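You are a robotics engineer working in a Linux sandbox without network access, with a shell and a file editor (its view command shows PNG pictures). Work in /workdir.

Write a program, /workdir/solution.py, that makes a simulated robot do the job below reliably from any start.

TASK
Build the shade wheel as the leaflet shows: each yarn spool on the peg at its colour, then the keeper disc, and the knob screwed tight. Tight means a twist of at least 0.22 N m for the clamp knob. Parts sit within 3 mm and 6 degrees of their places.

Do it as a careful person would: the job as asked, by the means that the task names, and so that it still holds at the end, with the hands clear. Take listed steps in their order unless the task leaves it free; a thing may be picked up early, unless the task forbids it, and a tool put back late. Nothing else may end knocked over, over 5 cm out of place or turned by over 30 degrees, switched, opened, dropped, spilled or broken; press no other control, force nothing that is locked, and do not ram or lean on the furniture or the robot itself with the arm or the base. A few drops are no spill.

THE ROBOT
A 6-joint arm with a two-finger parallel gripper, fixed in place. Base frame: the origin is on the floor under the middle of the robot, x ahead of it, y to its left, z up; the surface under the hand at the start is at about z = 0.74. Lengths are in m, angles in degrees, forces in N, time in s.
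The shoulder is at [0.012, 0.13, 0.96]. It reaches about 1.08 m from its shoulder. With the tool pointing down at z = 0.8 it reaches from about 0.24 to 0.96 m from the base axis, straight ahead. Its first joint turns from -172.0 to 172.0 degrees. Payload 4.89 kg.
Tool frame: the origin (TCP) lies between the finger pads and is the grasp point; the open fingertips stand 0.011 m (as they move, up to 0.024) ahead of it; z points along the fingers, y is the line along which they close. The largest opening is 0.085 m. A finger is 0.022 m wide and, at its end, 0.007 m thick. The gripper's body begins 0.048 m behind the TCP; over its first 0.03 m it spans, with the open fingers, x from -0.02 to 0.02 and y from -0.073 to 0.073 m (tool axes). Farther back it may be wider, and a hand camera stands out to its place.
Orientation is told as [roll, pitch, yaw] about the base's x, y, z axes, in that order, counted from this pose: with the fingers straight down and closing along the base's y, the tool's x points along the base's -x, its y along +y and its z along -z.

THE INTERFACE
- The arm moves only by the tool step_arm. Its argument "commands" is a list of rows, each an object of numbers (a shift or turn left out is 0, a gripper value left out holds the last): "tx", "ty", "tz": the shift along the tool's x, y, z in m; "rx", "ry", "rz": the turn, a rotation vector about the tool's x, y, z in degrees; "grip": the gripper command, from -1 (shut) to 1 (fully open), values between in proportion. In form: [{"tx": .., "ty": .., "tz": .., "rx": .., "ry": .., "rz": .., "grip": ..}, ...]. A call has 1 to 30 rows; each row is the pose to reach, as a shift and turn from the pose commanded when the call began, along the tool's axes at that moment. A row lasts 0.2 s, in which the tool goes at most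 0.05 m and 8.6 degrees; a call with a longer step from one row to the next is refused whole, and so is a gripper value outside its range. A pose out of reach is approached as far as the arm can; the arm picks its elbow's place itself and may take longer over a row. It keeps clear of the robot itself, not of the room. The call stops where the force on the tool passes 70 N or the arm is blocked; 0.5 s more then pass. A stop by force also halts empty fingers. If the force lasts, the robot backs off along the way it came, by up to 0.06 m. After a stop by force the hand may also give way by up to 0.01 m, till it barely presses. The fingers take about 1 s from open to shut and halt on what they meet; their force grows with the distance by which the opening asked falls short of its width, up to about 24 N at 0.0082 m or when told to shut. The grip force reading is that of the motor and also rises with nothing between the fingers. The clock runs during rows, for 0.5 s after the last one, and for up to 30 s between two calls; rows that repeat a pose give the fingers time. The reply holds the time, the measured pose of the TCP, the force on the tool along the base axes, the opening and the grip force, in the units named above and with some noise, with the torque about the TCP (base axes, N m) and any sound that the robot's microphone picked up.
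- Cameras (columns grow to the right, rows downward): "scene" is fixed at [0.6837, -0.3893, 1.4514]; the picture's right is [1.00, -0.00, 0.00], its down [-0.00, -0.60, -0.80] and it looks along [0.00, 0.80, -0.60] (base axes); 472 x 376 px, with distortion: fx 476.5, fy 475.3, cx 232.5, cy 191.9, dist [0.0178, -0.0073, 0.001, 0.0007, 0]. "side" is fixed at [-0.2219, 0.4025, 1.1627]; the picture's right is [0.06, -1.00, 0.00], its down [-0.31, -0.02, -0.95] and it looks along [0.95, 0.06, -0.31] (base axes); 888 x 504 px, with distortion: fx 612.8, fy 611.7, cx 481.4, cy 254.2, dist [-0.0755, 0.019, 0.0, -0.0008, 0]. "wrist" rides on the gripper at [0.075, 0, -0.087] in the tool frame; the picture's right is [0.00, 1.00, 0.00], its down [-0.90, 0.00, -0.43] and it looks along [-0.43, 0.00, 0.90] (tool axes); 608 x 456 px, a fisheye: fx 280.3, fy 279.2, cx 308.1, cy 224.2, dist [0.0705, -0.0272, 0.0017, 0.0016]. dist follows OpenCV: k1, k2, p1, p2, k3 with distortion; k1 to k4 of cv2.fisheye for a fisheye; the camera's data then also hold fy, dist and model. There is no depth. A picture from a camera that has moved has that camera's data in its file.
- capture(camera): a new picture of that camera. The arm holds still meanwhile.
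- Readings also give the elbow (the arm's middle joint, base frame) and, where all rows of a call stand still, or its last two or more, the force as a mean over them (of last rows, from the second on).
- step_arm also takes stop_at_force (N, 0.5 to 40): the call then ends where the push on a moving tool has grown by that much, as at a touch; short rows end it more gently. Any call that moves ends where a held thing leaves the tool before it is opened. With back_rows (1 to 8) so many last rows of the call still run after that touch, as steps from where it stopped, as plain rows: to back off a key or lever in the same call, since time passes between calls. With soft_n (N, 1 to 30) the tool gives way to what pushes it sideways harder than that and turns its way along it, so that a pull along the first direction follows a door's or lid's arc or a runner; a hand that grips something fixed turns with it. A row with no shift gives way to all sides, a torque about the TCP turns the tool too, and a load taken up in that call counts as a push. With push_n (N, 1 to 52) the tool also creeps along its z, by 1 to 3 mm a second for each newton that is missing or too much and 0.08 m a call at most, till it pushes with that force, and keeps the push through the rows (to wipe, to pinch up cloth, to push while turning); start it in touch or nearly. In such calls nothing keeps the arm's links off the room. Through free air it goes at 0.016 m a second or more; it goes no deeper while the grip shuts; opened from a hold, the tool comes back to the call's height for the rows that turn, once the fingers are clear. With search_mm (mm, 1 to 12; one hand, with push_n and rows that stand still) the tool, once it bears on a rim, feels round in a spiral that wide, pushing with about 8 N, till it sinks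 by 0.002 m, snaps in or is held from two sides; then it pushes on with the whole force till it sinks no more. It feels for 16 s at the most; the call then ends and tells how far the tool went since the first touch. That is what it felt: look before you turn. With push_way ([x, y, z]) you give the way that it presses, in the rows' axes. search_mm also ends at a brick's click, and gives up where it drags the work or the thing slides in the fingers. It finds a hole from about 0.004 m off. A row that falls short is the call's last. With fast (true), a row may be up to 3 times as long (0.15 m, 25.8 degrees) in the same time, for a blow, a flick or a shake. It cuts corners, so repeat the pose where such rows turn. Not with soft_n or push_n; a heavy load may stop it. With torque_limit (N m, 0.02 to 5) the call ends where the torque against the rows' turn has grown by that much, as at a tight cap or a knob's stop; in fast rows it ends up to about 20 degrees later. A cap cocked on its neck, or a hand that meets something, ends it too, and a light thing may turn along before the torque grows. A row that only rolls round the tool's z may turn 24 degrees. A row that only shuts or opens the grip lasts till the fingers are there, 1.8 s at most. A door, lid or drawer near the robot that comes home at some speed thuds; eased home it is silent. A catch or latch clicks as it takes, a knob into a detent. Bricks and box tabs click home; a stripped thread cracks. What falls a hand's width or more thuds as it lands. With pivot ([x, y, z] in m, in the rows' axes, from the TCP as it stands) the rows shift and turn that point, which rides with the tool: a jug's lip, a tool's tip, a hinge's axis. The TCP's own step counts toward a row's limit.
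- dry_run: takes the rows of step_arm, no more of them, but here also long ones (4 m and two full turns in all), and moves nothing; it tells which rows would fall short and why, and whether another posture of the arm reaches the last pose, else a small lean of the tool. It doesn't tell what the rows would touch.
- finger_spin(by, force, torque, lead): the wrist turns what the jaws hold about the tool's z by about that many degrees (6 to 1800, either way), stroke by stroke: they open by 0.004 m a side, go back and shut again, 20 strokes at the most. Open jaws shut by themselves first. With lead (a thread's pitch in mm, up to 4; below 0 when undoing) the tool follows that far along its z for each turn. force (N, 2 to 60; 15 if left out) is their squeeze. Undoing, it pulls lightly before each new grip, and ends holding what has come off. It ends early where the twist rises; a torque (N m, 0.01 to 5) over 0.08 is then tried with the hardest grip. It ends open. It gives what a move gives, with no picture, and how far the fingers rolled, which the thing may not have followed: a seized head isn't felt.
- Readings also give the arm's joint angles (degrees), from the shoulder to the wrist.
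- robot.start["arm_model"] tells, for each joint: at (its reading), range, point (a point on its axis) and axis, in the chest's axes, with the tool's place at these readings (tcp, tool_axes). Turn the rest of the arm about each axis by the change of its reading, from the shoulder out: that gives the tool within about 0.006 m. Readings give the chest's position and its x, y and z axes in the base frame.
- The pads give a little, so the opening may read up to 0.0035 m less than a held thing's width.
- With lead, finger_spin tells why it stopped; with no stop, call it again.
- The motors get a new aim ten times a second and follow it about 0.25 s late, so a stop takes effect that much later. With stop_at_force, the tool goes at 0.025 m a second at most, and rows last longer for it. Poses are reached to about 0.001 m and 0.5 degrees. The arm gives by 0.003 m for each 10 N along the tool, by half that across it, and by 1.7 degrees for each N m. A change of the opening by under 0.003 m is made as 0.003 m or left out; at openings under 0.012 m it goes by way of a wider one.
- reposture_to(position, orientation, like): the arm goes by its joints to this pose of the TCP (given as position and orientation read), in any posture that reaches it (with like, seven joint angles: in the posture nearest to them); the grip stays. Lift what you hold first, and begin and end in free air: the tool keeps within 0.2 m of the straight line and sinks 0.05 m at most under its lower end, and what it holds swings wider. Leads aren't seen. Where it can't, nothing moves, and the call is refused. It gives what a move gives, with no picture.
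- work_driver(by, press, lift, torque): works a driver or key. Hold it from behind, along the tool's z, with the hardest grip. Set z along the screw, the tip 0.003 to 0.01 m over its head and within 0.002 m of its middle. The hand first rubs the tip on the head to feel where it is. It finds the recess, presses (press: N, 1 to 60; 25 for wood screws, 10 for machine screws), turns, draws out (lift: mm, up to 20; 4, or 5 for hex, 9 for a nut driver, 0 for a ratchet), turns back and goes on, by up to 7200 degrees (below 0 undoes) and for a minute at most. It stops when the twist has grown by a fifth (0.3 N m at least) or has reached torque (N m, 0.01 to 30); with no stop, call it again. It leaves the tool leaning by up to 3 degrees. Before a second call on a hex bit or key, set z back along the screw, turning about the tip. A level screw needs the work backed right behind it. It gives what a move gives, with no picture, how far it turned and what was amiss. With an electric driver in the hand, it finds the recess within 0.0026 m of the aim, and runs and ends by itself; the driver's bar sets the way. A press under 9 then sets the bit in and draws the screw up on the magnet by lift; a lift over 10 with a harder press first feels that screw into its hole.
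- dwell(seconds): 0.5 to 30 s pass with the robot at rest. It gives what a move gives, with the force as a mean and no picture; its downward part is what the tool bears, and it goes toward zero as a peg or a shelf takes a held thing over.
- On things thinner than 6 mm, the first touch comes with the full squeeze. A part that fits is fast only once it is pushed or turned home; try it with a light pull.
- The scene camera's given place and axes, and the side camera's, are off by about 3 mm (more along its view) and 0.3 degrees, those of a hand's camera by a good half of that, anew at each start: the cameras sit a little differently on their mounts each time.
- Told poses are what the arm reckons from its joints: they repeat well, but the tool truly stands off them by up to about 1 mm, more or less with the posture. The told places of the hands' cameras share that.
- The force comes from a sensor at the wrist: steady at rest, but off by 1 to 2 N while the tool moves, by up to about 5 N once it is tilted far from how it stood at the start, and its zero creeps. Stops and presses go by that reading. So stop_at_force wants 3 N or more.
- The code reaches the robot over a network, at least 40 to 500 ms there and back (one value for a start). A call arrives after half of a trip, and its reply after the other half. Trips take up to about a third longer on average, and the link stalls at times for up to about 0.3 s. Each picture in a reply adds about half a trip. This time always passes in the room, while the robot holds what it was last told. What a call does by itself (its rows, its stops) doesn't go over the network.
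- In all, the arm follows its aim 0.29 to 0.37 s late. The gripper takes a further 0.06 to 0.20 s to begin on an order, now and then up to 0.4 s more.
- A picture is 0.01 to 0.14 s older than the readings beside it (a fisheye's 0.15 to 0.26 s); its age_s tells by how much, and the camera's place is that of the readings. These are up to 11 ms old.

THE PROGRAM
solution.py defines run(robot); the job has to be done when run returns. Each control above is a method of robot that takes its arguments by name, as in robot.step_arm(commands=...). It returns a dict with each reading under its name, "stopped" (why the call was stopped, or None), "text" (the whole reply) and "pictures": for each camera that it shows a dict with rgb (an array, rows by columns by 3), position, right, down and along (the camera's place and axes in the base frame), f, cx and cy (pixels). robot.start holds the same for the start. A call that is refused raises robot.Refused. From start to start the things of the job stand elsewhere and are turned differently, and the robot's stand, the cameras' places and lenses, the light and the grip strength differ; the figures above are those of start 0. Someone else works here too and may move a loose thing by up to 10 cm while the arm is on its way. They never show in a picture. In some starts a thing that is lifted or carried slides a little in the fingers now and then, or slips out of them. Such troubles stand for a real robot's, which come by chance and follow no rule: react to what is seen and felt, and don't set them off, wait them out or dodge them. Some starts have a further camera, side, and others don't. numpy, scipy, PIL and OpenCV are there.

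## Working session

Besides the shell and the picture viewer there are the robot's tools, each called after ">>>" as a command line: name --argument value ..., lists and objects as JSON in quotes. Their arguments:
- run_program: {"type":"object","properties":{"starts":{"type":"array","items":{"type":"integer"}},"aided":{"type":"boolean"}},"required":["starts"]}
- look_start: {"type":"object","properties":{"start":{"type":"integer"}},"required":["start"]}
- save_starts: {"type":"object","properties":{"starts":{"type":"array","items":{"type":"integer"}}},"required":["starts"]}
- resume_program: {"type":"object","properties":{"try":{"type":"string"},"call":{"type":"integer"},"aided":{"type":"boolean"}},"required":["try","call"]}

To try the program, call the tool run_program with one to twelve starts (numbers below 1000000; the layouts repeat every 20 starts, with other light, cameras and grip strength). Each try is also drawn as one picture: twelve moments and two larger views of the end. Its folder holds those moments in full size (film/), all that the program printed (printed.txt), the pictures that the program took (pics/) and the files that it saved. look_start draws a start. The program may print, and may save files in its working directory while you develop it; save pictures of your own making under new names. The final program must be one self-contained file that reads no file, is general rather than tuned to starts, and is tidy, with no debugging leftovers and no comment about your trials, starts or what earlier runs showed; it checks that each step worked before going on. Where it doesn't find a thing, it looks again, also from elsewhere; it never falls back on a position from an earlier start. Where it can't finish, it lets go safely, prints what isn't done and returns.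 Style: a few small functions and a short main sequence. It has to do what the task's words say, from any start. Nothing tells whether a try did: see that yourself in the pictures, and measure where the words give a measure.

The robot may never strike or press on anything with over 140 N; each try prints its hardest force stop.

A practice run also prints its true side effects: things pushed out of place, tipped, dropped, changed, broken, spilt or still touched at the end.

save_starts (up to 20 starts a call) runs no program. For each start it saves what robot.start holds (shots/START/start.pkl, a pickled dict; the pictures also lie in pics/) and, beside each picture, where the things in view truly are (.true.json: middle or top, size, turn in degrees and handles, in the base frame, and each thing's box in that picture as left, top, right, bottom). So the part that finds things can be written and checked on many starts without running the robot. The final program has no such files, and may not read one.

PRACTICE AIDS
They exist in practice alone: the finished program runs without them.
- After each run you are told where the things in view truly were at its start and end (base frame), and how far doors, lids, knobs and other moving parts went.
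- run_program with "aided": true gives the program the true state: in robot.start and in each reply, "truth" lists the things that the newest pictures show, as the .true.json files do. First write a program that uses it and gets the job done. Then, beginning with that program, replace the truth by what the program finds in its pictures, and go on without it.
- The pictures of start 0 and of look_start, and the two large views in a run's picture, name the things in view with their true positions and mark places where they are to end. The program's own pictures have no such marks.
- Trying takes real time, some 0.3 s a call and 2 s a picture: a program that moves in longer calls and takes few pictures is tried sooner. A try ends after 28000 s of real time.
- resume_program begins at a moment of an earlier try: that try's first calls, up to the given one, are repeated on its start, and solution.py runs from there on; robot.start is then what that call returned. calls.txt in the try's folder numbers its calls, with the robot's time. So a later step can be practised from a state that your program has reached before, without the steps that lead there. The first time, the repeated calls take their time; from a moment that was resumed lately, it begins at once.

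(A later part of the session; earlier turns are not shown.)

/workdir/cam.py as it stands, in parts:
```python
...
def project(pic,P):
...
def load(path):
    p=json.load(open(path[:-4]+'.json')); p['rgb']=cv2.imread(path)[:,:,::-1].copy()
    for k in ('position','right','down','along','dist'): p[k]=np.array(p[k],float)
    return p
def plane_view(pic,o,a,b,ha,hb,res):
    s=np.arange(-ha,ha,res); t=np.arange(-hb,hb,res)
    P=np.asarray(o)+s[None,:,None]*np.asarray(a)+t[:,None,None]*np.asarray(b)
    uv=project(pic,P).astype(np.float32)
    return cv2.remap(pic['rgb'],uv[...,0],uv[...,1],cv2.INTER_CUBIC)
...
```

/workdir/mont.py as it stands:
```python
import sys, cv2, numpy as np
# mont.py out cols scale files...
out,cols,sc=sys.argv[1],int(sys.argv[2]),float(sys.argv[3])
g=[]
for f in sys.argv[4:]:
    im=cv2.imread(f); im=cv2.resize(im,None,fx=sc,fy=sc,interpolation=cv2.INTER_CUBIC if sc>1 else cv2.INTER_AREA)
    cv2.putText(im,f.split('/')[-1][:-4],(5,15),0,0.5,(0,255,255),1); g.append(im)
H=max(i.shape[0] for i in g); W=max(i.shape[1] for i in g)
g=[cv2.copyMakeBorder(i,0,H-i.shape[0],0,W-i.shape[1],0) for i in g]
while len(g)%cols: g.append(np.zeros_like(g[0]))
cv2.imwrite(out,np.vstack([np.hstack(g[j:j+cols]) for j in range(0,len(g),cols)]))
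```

View /workdir/v/a.png

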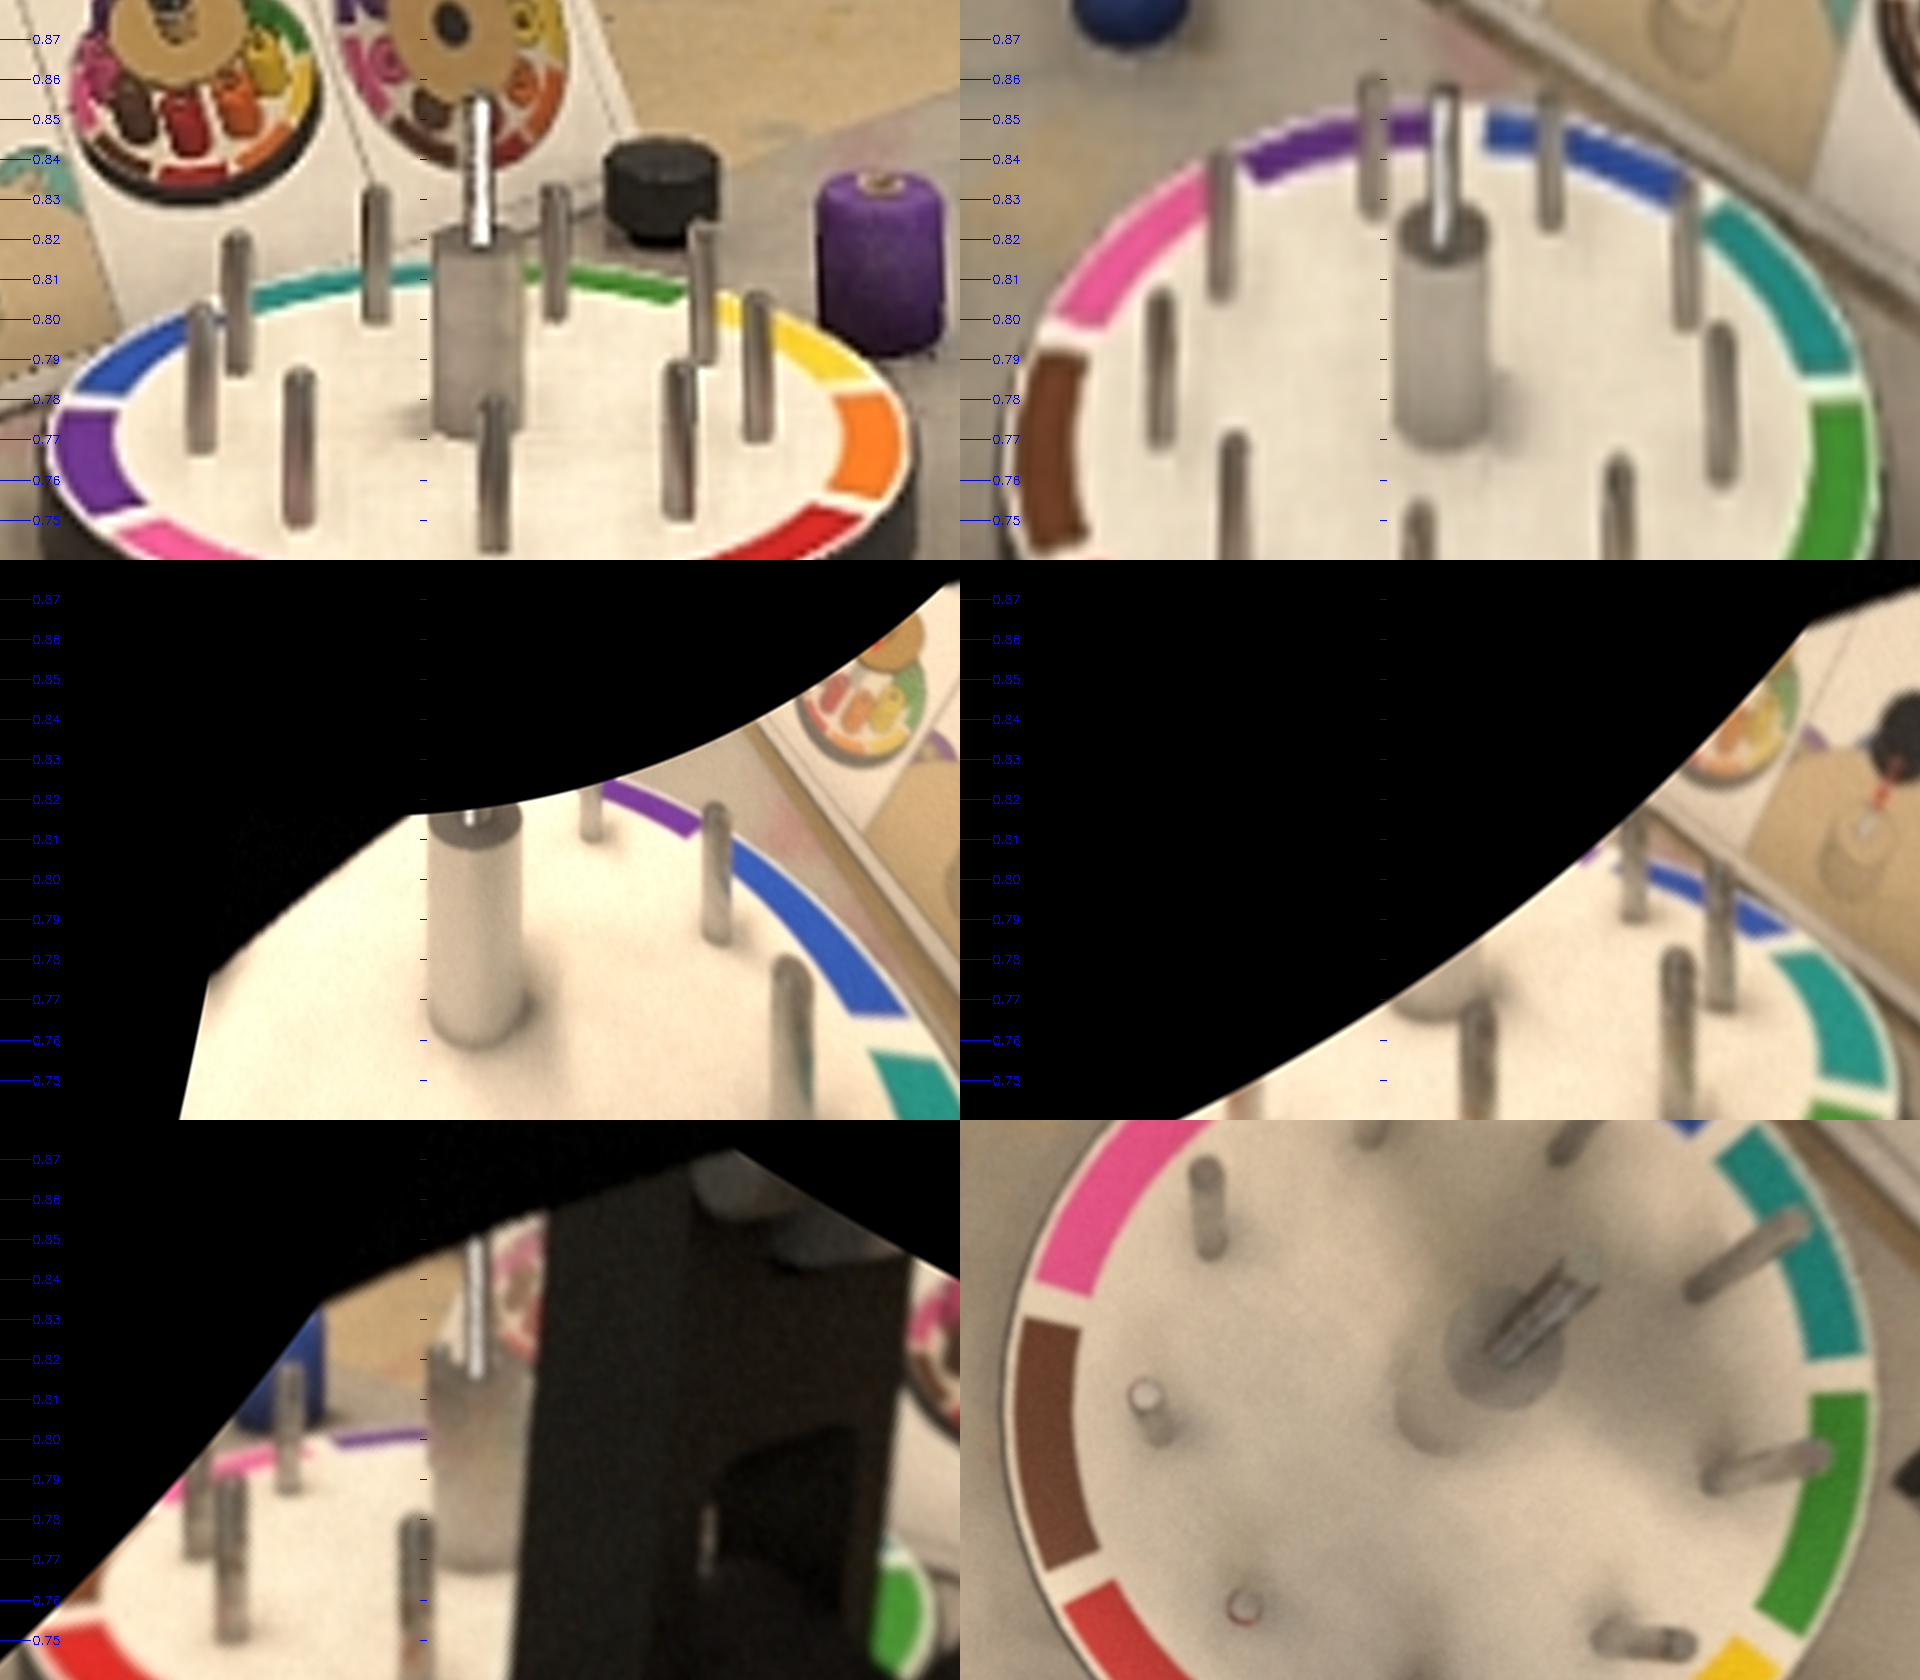

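```bash
cd /workdir
cat > solution.py <<'E'
import numpy as np, cv2, pickle
from scipy.spatial.transform import Rotation as Rot
R0=np.diag([-1.,1,-1])
def rot(yaw=0,pitch=0,roll=0): return Rot.from_euler('xyz',[roll,pitch,yaw],degrees=True).as_matrix()@R0
class Arm:
    def __init__(s,robot):
        s.r=robot; s.last=robot.start; s.sync()
    def sync(s):
        s.p=np.array(s.last['position']); o=s.last['orientation']; s.R=rot(o[2],o[1],o[0])
    def move(s,p,R=None,grip=None,step=0.045,**kw):
        R=s.R if R is None else R
        p=np.array(p,float)
        while True:
            d=s.R.T@(p-s.p); w=Rot.from_matrix(s.R.T@R).as_rotvec(degrees=True)
            n=max(1,int(np.ceil(max(np.linalg.norm(d)/step,np.linalg.norm(w)/8))))
            m=min(n,30)
            rows=[]
            for i in range(1,m+1):
                row=dict(zip(('tx','ty','tz','rx','ry','rz'),map(float,np.r_[d,w]*i/n)))
                if grip is not None: row['grip']=grip
                rows.append(row)
            s.last=s.r.step_arm(commands=rows,**kw)
            s.p=s.p+s.R@d*m/n; s.R=s.R@Rot.from_rotvec(w*m/n,degrees=True).as_matrix()
            if s.last['stopped']: s.sync(); break
            if m==n: break
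        return s.last
def run(robot):
    a=Arm(robot); out=[]
    def show(r): print('   ',r['clock'],r['position'],r['orientation'],r['ft_force'],r['grip_width'],r['grip_force'],r['stopped'])
    def shot(name):
        print(name,a.p.round(4)); show(a.last)
        show(robot.dwell(seconds=0.5)); r=robot.dwell(seconds=1.0); show(r)
        c=robot.capture(camera='wrist'); out.append((name,c['pictures']['wrist'],r))
    r=robot.dry_run(commands=[{'tx':-0.2},{'tx':-0.5,'tz':0.2},{'tx':-0.3,'rz':170}]); print({k:v for k,v in r.items() if k!='truth'})
    T={t['name']:np.array(t['centre']) for t in robot.start['truth']}
    W=T['wheel base']*[1,1,0]
    for yaw,z in ((45,1.0),(45,0.9),(-35,0.9),(125,0.9)):
        a.move(W+[0,0,z],rot(yaw)); shot(f'wheel{yaw}_{z}')
    u=np.array([np.cos(np.pi/4),np.sin(np.pi/4),0])
    a.move(W+[0,0,0.92],rot(45)); a.move(W+[0,0,0.90]+0.02*u,rot(45,-25)); shot('wheel_obl')
    a.move(W+[0,0,0.95],rot(45))
    S=T['red yarn spool']*[1,1,0]
    a.move(S+[0,0,0.95],rot(45)); a.move(S+[0,0,0.82]+0.06*u,rot(45)); shot('red_top')
    for yaw in (45,-45,135):
        a.move(S+[0,0,0.85],rot(yaw)); a.move(S+[0,0,0.81],rot(yaw,-15)); shot(f'red{yaw}'); a.move(S+[0,0,0.85],rot(yaw))
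    a.move(S+[0,0,0.95],rot(45))
    S=T['green yarn spool']*[1,1,0]
    a.move(S+[0,0,0.95],rot(45)); a.move(S+[0,0,0.82]+0.065*u,rot(45)); shot('green_top')
    a.move(S+[0,0,0.82],rot(45)); shot('green_hover')
    a.move(S+[0,0,0.785],rot(45)); shot('green_open')
    a.move(a.p,grip=-1); shot('green_shut')
    a.move(S+[0,0,0.88]); shot('green_lift')
    a.move(S+[0,0,0.785]); a.move(a.p,grip=0.2); shot('green_rel'); a.move(S+[0,0,0.9],grip=1)
    S=T['clamp knob']*[1,1,0]
    a.move(S+[0,0,0.9]-0.02*u,rot(45)); a.move(S+[0,0,0.80],rot(45,-25)); shot('knob')
    a.move(S+[0,0,0.9]-0.02*u,rot(45));
    S=T['keeper disc']*[1,1,0]
    a.move(S+[0,0,0.9]-0.02*u,rot(45)); a.move(S+[0,0,0.80],rot(45,-25)); shot('disc')
    a.move(S+[0,0,0.81]+0.03*u,rot(45,-5)); shot('disc2')
    pickle.dump(out,open('explore.pkl','wb'))
E
```

```text
(no output)
```

>>> run_program --starts '[8]' --aided true

```text
start 8: the program ran to its end; ended at 136 s after 89 calls; force stops 0; side effects: none; picture: runs/003_start8/film.png
truly, at the start (base frame, m): wheel base middle [0.641, 0.402, 0.803], turned 45.0 degrees; red yarn spool middle [0.352, 0.372, 0.757], turned 131.0 degrees; orange yarn spool middle [0.713, 0.105, 0.771], turned -139.0 degrees; yellow yarn spool middle [0.506, 0.641, 0.771], turned 135.0 degrees; green yarn spool middle [0.622, 0.204, 0.771], turned 79.0 degrees; teal yarn spool middle [0.328, 0.439, 0.767], turned 171.0 degrees; blue yarn spool middle [0.576, 0.612, 0.771], turned 111.0 degrees; purple yarn spool middle [0.771, 0.224, 0.771], turned 62.0 degrees; pink yarn spool middle [0.381, 0.61, 0.771], turned -70.0 degrees; brown yarn spool middle [0.489, 0.537, 0.771], turned 72.0 degrees; keeper disc middle [0.909, 0.197,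 0.76], turned 149.0 degrees; clamp knob middle [0.866, 0.332, 0.762], turned 48.0 degrees; yarn board middle [0.641, 0.379, 0.744], turned -45.0 degrees
truly, at the end (base frame, m): wheel base middle [0.641, 0.402, 0.803], turned 45.0 degrees; red yarn spool middle [0.352, 0.372, 0.757], turned 131.0 degrees; orange yarn spool middle [0.713, 0.105, 0.771], turned -139.0 degrees; yellow yarn spool middle [0.506, 0.641, 0.771], turned 135.0 degrees; green yarn spool middle [0.622, 0.203, 0.771], turned 79.0 degrees; teal yarn spool middle [0.328, 0.439, 0.767], turned 171.0 degrees; blue yarn spool middle [0.576, 0.612, 0.771], turned 111.0 degrees; purple yarn spool middle [0.771, 0.224, 0.771], turned 62.0 degrees; pink yarn spool middle [0.381, 0.61, 0.771], turned -70.0 degrees; brown yarn spool middle [0.489, 0.537, 0.771], turned 72.0 degrees; keeper disc middle [0.909, 0.197, 0.76], turned 149.0 degrees; clamp knob middle [0.866, 0.332, 0.762], turned 48.0 degrees; bandana middle [0.952, 0.018, 0.765], its own corners [[0.951, -0.011, 0.741], [0.848, -0.011, 0.747], [0.977, -0.026, 0.765], [1.043, 0.1, 0.741]], 17% lying open; yarn board middle [0.641, 0.379, 0.744], turned -45.0 degrees; shade wheel leaflet middle [0.831, 0.569, 0.873], turned -45.0 degrees
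0] [0.1, 0.0, 0.1] 0.0853 0.0 None
    83.5 [0.6678, 0.2498, 0.8201] [-0.1, -0.1, 45.0] [0.0, 0.1, 0.2] 0.0853 0.1 None
    85.3 [0.6678, 0.2498, 0.8201] [-0.1, -0.1, 45.0] [0.0, 0.3, 0.3] 0.0853 0.0 None
green_hover [0.622 0.204 0.82 ]
    87.2 [0.6221, 0.2044, 0.8203] [-0.1, -0.2, 45.0] [0.5, 0.0, 0.1] 0.0853 0.1 None
    88.5 [0.6221, 0.2045, 0.8202] [-0.1, -0.1, 45.0] [0.9, 0.5, -0.1] 0.0853 0.2 None
    90.3 [0.6221, 0.2045, 0.8202] [-0.1, -0.1, 45.0] [0.6, 0.5, 0.1] 0.0853 0.0 None
green_open [0.622 0.204 0.785]
    91.9 [0.622, 0.2046, 0.785] [0.0, 0.0, 45.0] [0.5, 0.2, 0.1] 0.0853 0.1 None
    93.2 [0.6221, 0.2046, 0.785] [-0.1, -0.1, 45.0] [0.3, 0.0, 0.0] 0.0853 0.0 None
    95.0 [0.622, 0.2046, 0.785] [-0.1, -0.1, 45.0] [0.5, 0.3, 0.1] 0.0853 0.0 None
green_shut [0.622 0.204 0.785]
    97.7 [0.6221, 0.2046, 0.7851] [-0.1, -0.1, 45.0] [0.7, 0.3, 0.7] 0.036 44.8 None
    99.0 [0.6221, 0.2046, 0.7851] [-0.1, -0.1, 45.0] [0.6, 0.1, 0.4] 0.036 44.8 None
    100.8 [0.6221, 0.2046, 0.7851] [-0.1, -0.1, 45.0] [0.9, 0.0, 0.6] 0.036 44.9 None
green_lift [0.622 0.204 0.88 ]
    102.8 [0.6223, 0.2036, 0.8799] [0.0, 0.0, 45.0] [0.2, 0.4, -0.2] 0.036 44.6 None
    104.1 [0.622, 0.2039, 0.8803] [-0.1, -0.1, 45.0] [0.5, 0.1, -0.3] 0.036 44.9 None
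    105.9 [0.6221, 0.2039, 0.8804] [-0.1, -0.1, 45.0] [0.3, 0.1, -0.4] 0.036 44.9 None
green_rel [0.622 0.204 0.785]
    109.5 [0.6222, 0.2039, 0.7853] [-0.1, -0.1, 45.0] [0.6, -0.1, 0.8] 0.0517 0.2 None
    110.8 [0.6222, 0.2039, 0.7853] [-0.1, -0.1, 45.0] [0.4, -0.3, 0.6] 0.0517 0.0 None
    112.6 [0.6222, 0.2038, 0.7853] [-0.1, -0.1, 45.0] [0.6, -0.2, 0.4] 0.0517 0.0 None
knob [0.866 0.332 0.8  ]
    118.7 [0.8657, 0.3318, 0.8013] [0.1, -24.8, 45.0] [1.3, 1.4, -1.1] 0.0853 0.1 None
    120.0 [0.8657, 0.3318, 0.801] [0.1, -24.9, 45.0] [1.5, 0.9, -1.2] 0.0853 0.0 None
    121.7 [0.8657, 0.3318, 0.801] [0.1, -24.9, 45.0] [1.4, 1.2, -1.3] 0.0853 0.0 None
disc [0.909 0.197 0.8  ]
    127.6 [0.9081, 0.197, 0.8005] [-0.2, -24.9, 44.9] [1.5, 1.0, -0.8] 0.0853 0.2 None
    128.9 [0.9081, 0.1972, 0.8005] [-0.2, -24.9, 44.9] [1.5, 1.2, -0.8] 0.0853 0.1 None
    130.7 [0.9081, 0.1973, 0.8005] [-0.2, -24.9, 44.9] [1.3, 1.0, -0.8] 0.0853 0.1 None
disc2 [0.9302 0.2182 0.81  ]
    132.8 [0.9299, 0.2184, 0.8105] [0.0, -5.0, 44.9] [0.4, -0.2, -0.8] 0.0853 0.0 None
    134.1 [0.9299, 0.2185, 0.8103] [0.1, -5.0, 44.9] [0.3, 0.0, -0.5] 0.0853 0.0 None
    135.9 [0.9299, 0.2185, 0.8103] [0.1, -5.0, 44.9] [0.6, -0.1, -0.5] 0.0853 0.0 None
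```

```bash
cd /workdir; head -30 runs/003_start8/printed.txt | cut -c1-700; cat > /tmp/g.py <<'E'
import sys; sys.path.insert(0,'/workdir')
from cam import *
E={n:p for n,p,r in pickle.load(open('runs/003_start8/explore.pkl','rb'))}
print(list(E))
ims=[]
for n in ['red_top','red45','red-45','red135','green_top','green_hover','green_open','green_shut','green_lift','knob','disc','disc2']:
    im=E[n]['rgb'][:,:,::-1]
    y0={'red_top':0,'green_top':0,'disc2':30}.get(n,130)
    im=cv2.resize(im[y0:y0+220,198:418],None,fx=2.1,fy=2.1,interpolation=cv2.INTER_CUBIC); cv2.putText(im,n,(5,15),0,0.5,(0,255,255),1); ims.append(im)
cv2.imwrite('v/a.png',np.vstack([np.hstack(ims[i:i+4]) for i in (0,4,8)]))
E
python3 /tmp/g.py
```

```text
{'stopped': None, 'text': 'would fall short: row 2, 3 (row 2: joint 3 at its end (1 is at the shoulder); short by 0.147 m and 0.0 degrees; no clear posture reaches the last pose from here; it does with the tool turned by [-9.0, -12.0, 0.0] degrees about the base axes)', 'would fall short': 'row 2, 3 (row 2: joint 3 at its end (1 is at the shoulder); short by 0.147 m and 0.0 degrees; no clear posture reaches the last pose from here; it does with the tool turned by [-9.0, -12.0, 0.0] degrees about the base axes)', 'pictures': {}}
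wheel45_1.0 [0.641 0.402 1.   ]
    2.5 [0.6406, 0.4023, 1.0004] [0.0, 0.0, 45.1] [0.3, 0.4, 0.2] 0.0853 0.0 None
    3.8 [0.6407, 0.4021, 1.0004] [0.2, -0.1, 45.1] [-0.1, 0.3, 0.5] 0.0853 0.0 None
    5.6 [0.6407, 0.4021, 1.0004] [0.2, -0.1, 45.1] [-0.1, 0.3, 0.5] 0.0853 0.1 None
wheel45_0.9 [0.641 0.402 0.9  ]
    7.7 [0.6409, 0.4023, 0.9003] [0.2, 0.0, 45.1] [0.3, 0.3, 0.4] 0.0853 0.0 None
    8.9 [0.6408, 0.4023, 0.9003] [0.2, -0.1, 45.1] [0.1, 0.2, 0.5] 0.0853 0.0 None
    10.7 [0.6408, 0.4023, 0.9002] [0.2, -0.1, 45.1] [0.4, 0.1, 0.5] 0.0853 0.0 None
wheel-35_0.9 [0.641 0.402 0.9  ]
    14.4 [0.6408, 0.4024, 0.9002] [0.1, 0.0, -34.9] [0.5, 0.3, 0.7] 0.0853 0.1 None
    15.7 [0.6408, 0.4024, 0.9002] [0.2, 0.0, -34.9] [0.2, 0.3, 0.5] 0.0853 0.1 None
    17.5 [0.6408, 0.4024, 0.9002] [0.2, 0.0, -34.9] [0.1, 0.2, 0.6] 0.0853 0.1 None
wheel125_0.9 [0.641 0.402 0.9  ]
    23.1 [0.6406, 0.4021, 0.9002] [0.0, -0.1, 125.3] [0.3, 0.1, 0.2] 0.0853 0.1 None
    24.4 [0.6407, 0.402, 0.9002] [-0.1, -0.1, 125.2] [-0.1, 0.1, 0.1] 0.0853 0.1 None
    26.2 [0.6407, 0.402, 0.9002] [-0.1, -0.1, 125.2] [0.1, 0.1, 0.0] 0.0853 0.1 None
wheel_obl [0.6551 0.4161 0.9   ]
    31.7 [0.6553, 0.4158, 0.9005] [-0.1, -25.0, 45.2] [1.2, 1.2, -0.6] 0.0853 0.0 None
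    33.0 [0.6552, 0.4159, 0.9003] [-0.1, -25.1, 45.2] [0.9, 1.3, -0.6] 0.0853 0.0 None
    34.7 [0.6552, 0.4159, 0.9003] [-0.1, -25.1, 45.2] [0.9, 1.1, -0.7] 0.0853 0.0 None
red_top [0.3944 0.4144 0.82  ]
    41.2 [0.3941, 0.4145, 0.8201] [-0.1, 0.1, 45.1] [0.3, 0.0, 0.6] 0.0853 0.1 None
    42.5 [0.3942, 0.4145, 0.8201] [-0.1, 0.0, 45.1] [0.1, 0.2, 0.5] 0.0853 0.0 None
    44.3 [0.3942, 0.4145, 0.8201] [-0.1, 0.0, 45.1] [0.2, -0.1, 0.4] 0.0853 0.2 None
red45 [0.352 0.372 0.81 ]
    47.5 [0.3516, 0.3716, 0.81] [-0.1, -15.2, 45.1] [0.9, 0.8, -0.5] 0.0853 0.1 None
    48.8 [0.3515, 0.3716, 0.8099] [-0.1, -15.2, 45.1] [0.8, 1.5, -0.6] 0.0853 0.1 None
    50.6 [0.3515, 0.3716, 0.8099] [-0.1, -15.2, 45.1] [1.0, 1.1, -0.4] 0.0853 0.1 None
red-45 [0.352 0.372 0.81 ]
['wheel45_1.0', 'wheel45_0.9', 'wheel-35_0.9', 'wheel125_0.9', 'wheel_obl', 'red_top', 'red45', 'red-45', 'red135', 'green_top', 'green_hover', 'green_open', 'green_shut', 'green_lift', 'green_rel', 'knob', 'disc', 'disc2']
```

View /workdir/v/a.png

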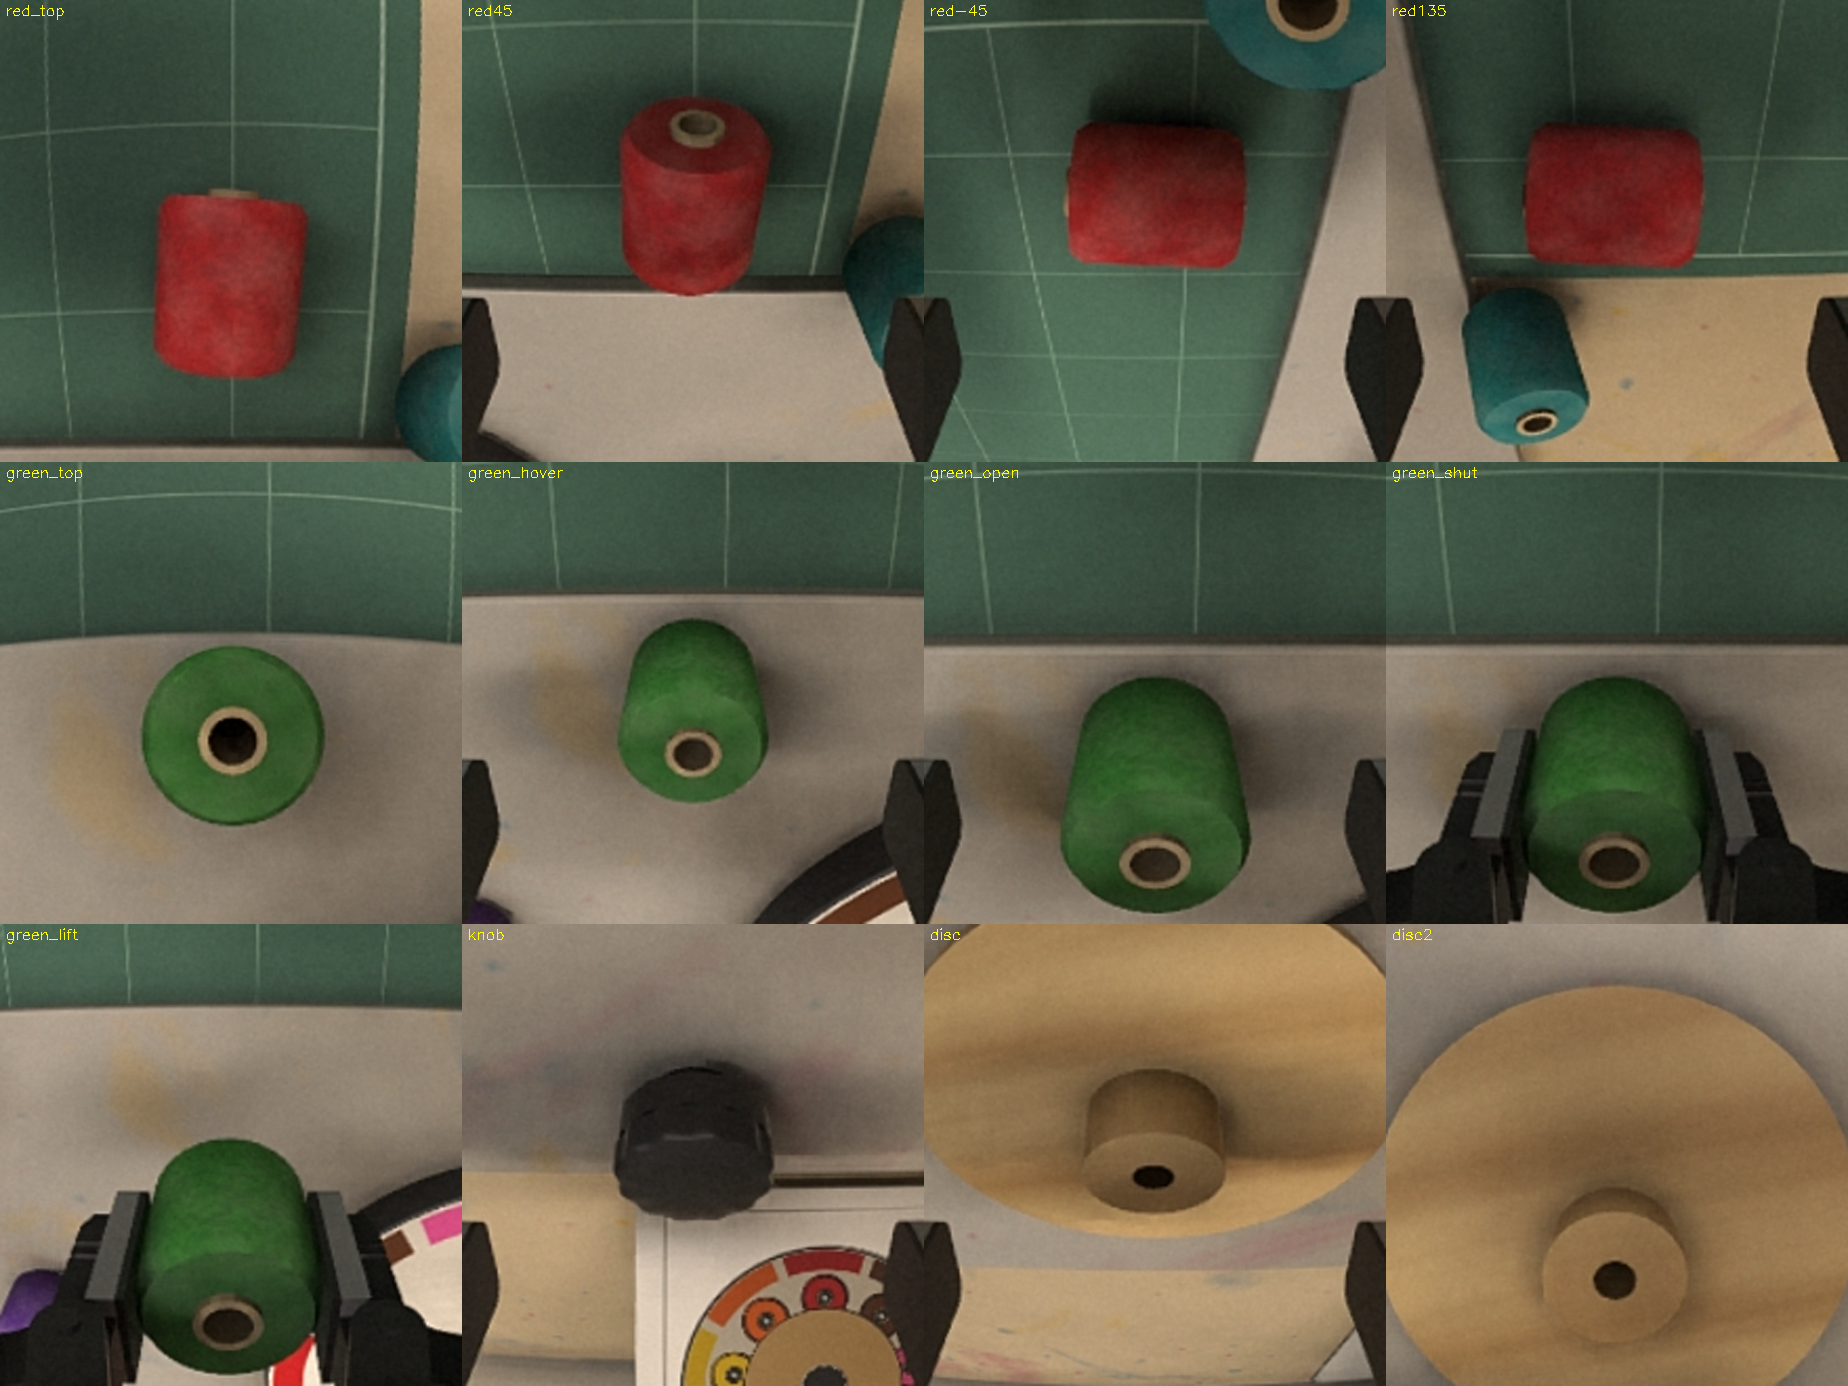

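```bash
cd /workdir; cat > /tmp/w.py <<'E'
import sys; sys.path.insert(0,'/workdir')
from cam import *
from scipy.optimize import least_squares
from scipy.spatial.transform import Rotation as Rot
E={n:p for n,p,r in pickle.load(open('runs/003_start8/explore.pkl','rb'))}
names=['wheel45_1.0','wheel45_0.9','wheel-35_0.9','wheel125_0.9','wheel_obl']
def fix(pic,m):
    A=np.array([pic['right'],pic['down'],pic['along']]).T
    B=A@Rot.from_rotvec(m[3:]).as_matrix()
    return dict(pic,position=pic['position']+A@m[:3],right=B[:,0],down=B[:,1],along=B[:,2])
def model(x):
    cx,cy,cz,yaw,ri,ro,half=x[:7]
    P=[];N=[]
    for k in range(9):
        a0=yaw+k*np.radians(40)
        for t in np.linspace(-0.27,0.27,12):
            u=np.array([np.cos(a0+t),np.sin(a0+t),0]); P+= [ri*u,ro*u]; N+=[-u,u]
        for sg in (-1,1):
            a=a0+sg*half; u=np.array([np.cos(a),np.sin(a),0]); v=np.array([-u[1],u[0],0])*sg
            for r in np.linspace(0.096,0.104,5): P.append(r*u); N.append(v)
    return np.array(P)+[cx,cy,cz],np.array(N)
def meas(pic,P,N,reach,gam):
    uv=project(pic,P); T=np.cross(N,[0,0,1]); t=project(pic,P+1e-4*T)-uv; n=np.c_[t[:,1],-t[:,0]]; n/=np.linalg.norm(n,axis=1,keepdims=True)
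    n*=np.sign(((project(pic,P+1e-4*N)-uv)*n).sum(1))[:,None]
    s=np.arange(-reach,reach+.1,.25); q=(uv[:,None]+s[None,:,None]*n[:,None]).astype(np.float32)
    img=((pic['rgb']/255.).min(2)**gam).astype(np.float32)
    pr=cv2.remap(img,q[...,0],q[...,1],cv2.INTER_CUBIC); g=np.gradient(pr,axis=1)
    from scipy.ndimage import gaussian_filter1d
    g=gaussian_filter1d(g,2,axis=1)
    k=g.argmax(1).clip(1,len(s)-2); i=np.arange(len(k)); a,b,c=g[i,k-1],g[i,k],g[i,k+1]
    off=s[k]+0.25*0.5*(a-c)/(a-2*b+c-1e-9)
    ok=(b>0.012)&(abs(off)<reach-0.5)
    return uv+off[:,None]*n,n,ok
for gam in (1,2.2):
  x=np.r_[0.641,0.402,0.773,np.radians(-45),0.092,0.107,np.radians(17.5),np.zeros(6)]
  for reach in (8,5,3,3):
    P,N=model(x); M=[meas(fix(E[n],x[7:]),P,N,reach,gam) for n in names]
    def res(x,sep=False):
        P,N=model(x); r=[(((project(fix(E[n],x[7:]),P)-q)*nn).sum(1))[ok] for n,(q,nn,ok) in zip(names,M)]
        return r if sep else np.concatenate(r+[x[7:10]/0.002,x[10:]/0.003])
    o=least_squares(res,x,loss='cauchy',f_scale=0.4,x_scale=0.001); x=o.x
  print(gam,x[:3].round(4),np.degrees(x[3]).round(2),x[4:6].round(4),np.degrees(x[6]).round(2),(x[7:10]*1e3).round(2),np.degrees(x[10:]).round(3),[(len(r),np.median(abs(r)).round(2)) for r in res(x,True)])
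  if gam==1: X=x.copy()
pickle.dump({n:fix(p,X[7:]) for n,p in E.items()},open('/tmp/E8.pkl','wb'))
ims=[]
for n in ('wheel45_0.9','wheel_obl'):
    p=fix(E[n],X[7:]); S=3
    im=cv2.resize(p['rgb'][:,:,::-1],None,fx=S,fy=S,interpolation=cv2.INTER_CUBIC)
    def circ(c,r):
        a=np.linspace(0,2*np.pi,12,endpoint=False); uv=project(p,np.array(c)+r*np.c_[np.cos(a),np.sin(a),0*a])
        for u in uv: cv2.circle(im,tuple(np.round((u+.5)*S-.5).astype(int)),1,(255,0,0),-1)
    for k in range(9):
        a=X[3]+np.radians(40*k); c=X[:3]+0.072*np.array([np.cos(a),np.sin(a),0])
        circ(c,0.004); circ(c+[0,0,0.034],0.004)
    circ(X[:3],0.012); circ([X[0],X[1],0.819],0.012); circ([X[0],X[1],0.857],0.004)
    ims.append(im[0:950,450:1400])
cv2.imwrite('v/a.png',np.hstack(ims))
E
python3 /tmp/w.py
```

```text
1 [0.6403 0.4018 0.7744] -45.2 [0.0908 0.1056] 17.6 [ 0.66 -3.37  0.01] [-0.158  0.086  0.092] [(306, np.float64(0.13)), (299, np.float64(0.1)), (299, np.float64(0.1)), (298, np.float64(0.1)), (227, np.float64(0.11))]
2.2 [0.6402 0.4018 0.7745] -45.21 [0.0905 0.1057] 17.74 [ 0.61 -3.28  0.08] [-0.152  0.093  0.099] [(306, np.float64(0.11)), (299, np.float64(0.1)), (297, np.float64(0.12)), (298, np.float64(0.1)), (222, np.float64(0.13))]
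```

View /workdir/v/a.png

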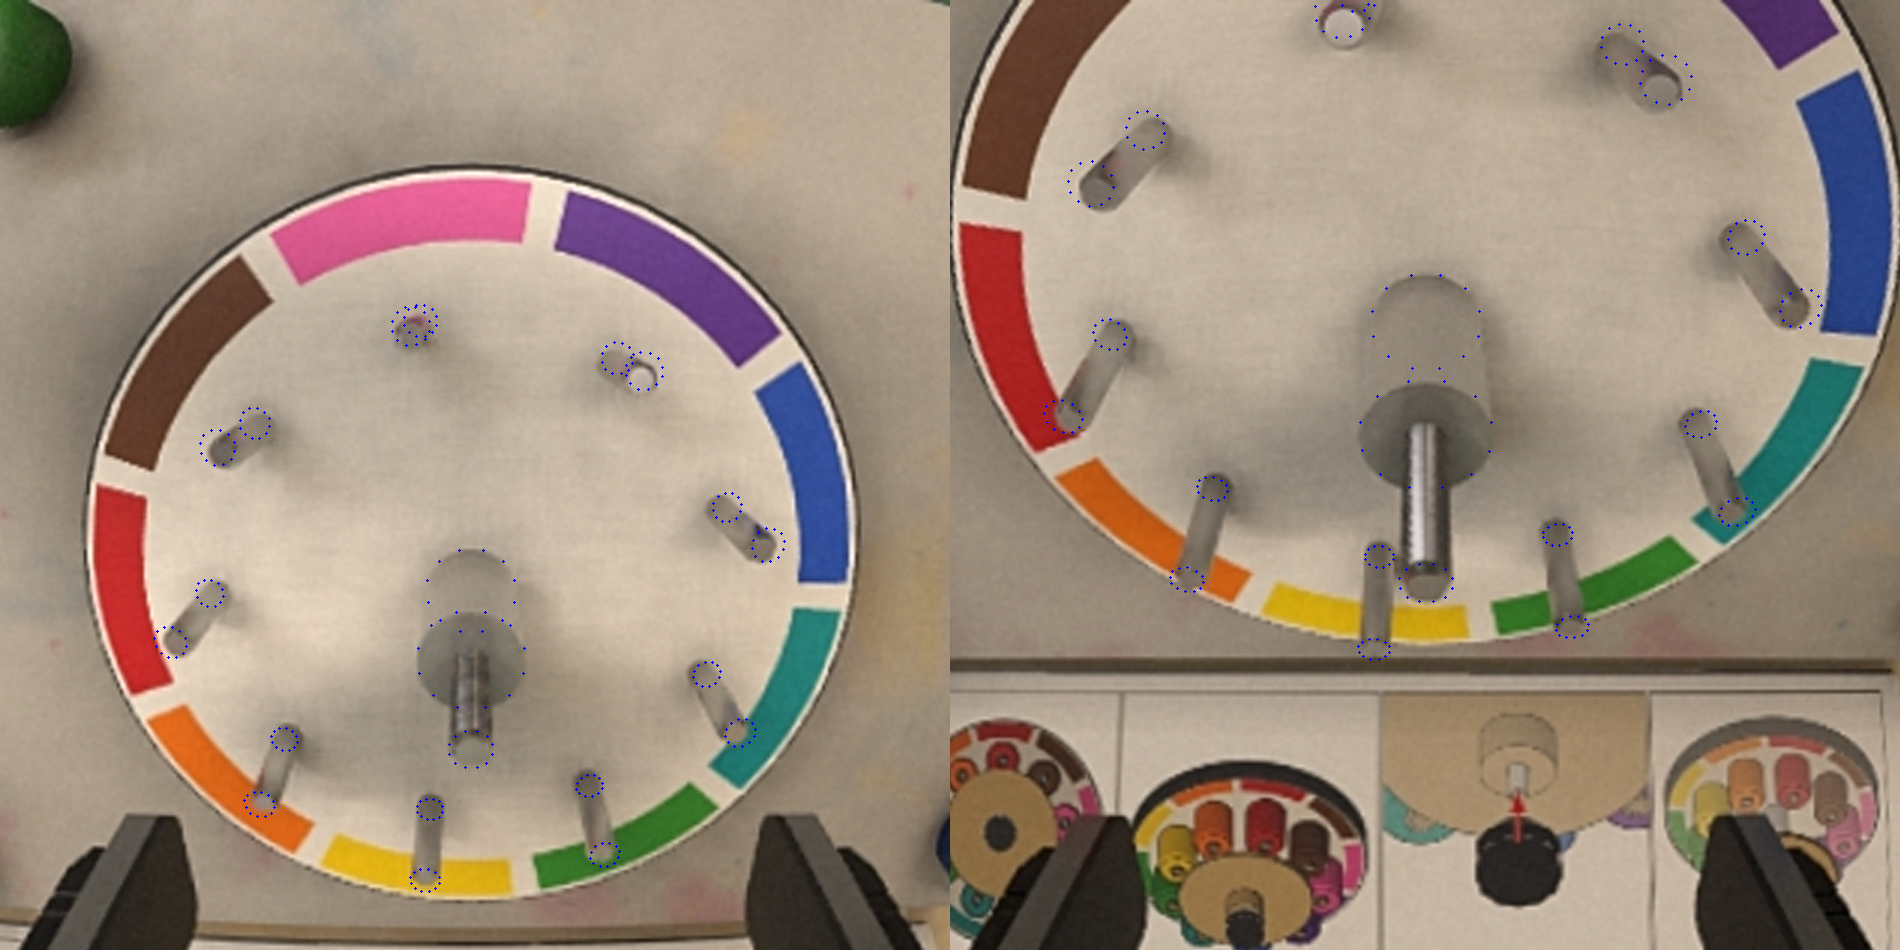

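```bash
cd /workdir; cat > /tmp/p.py <<'E'
import sys; sys.path.insert(0,'/workdir')
from cam import *
E=pickle.load(open('/tmp/E8.pkl','rb'))
C=np.array([0.6403,0.4018,0]); yaw=np.radians(-45.2)
def grid(im,res,h,step=0.005):
    im=im[:,:,::-1].copy(); n=im.shape[0]; c=int(round(h/res))
    for k in range(-20,21):
        x=c+int(round(k*step/res))
        cv2.line(im,(x,c-3),(x,c+3),(255,0,0),1); cv2.line(im,(c-3,x),(c+3,x),(255,0,0),1)
    return im[:n//2*2,:n//2*2]
# average of all pegs in all views, in radial/tangential axes, on planes at several heights
row=[]
for z in (0.774,0.804,0.806,0.808,0.810):
    acc=[]
    for n in ['wheel45_0.9','wheel-35_0.9','wheel125_0.9','wheel_obl']:
        for k in range(9):
            a=yaw+np.radians(40*k); u=np.array([np.cos(a),np.sin(a),0]); v=np.array([-u[1],u[0],0])
            im=plane_view(E[n],C+0.072*u+[0,0,z],u,v,0.009,0.009,0.00005).astype(float).mean(2)
            im=cv2.GaussianBlur(im,(0,0),3); gy,gx=np.gradient(im); g=np.hypot(gx,gy); acc.append(g/g.mean())
    m=np.mean(acc,0); m=(m/m.max()*255).astype(np.uint8)
    row.append(grid(np.dstack([m]*3),0.00005,0.009,0.001)[:360,:360])
rows=[np.hstack(row)]
def side(n,c,h=0.03,res=1/6000):
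    p=E[n]; d=c-p['position']; d[2]=0; d/=np.linalg.norm(d); return grid(plane_view(p,c,[d[1],-d[0],0],[0,0,-1],h,h,res),res,h)[:360,:360]
def top(n,c,h=0.03,res=1/6000): return grid(plane_view(E[n],np.array(c),[1,0,0],[0,-1,0],h,h,res),res,h)[:360,:360]
rows.append(np.hstack([top('green_top',[0.622,0.204,0.794]),top('green_hover',[0.622,0.204,0.794]),top('red_top',[0.352,0.372,0.758]),top('disc2',[0.909,0.197,0.772]),top('disc',[0.909,0.197,0.772])]))
rows.append(np.hstack([top('knob',[0.866,0.332,0.776]),side('knob',np.array([0.866,0.332,0.76])),side('disc',np.array([0.909,0.197,0.76])),side('disc',np.array([0.866,0.332,0.76])),side('wheel_obl',C+[0,0,0.84])]))
cv2.imwrite('v/a.png',np.vstack(rows))
E
python3 /tmp/p.py
```

```text
(no output)
```

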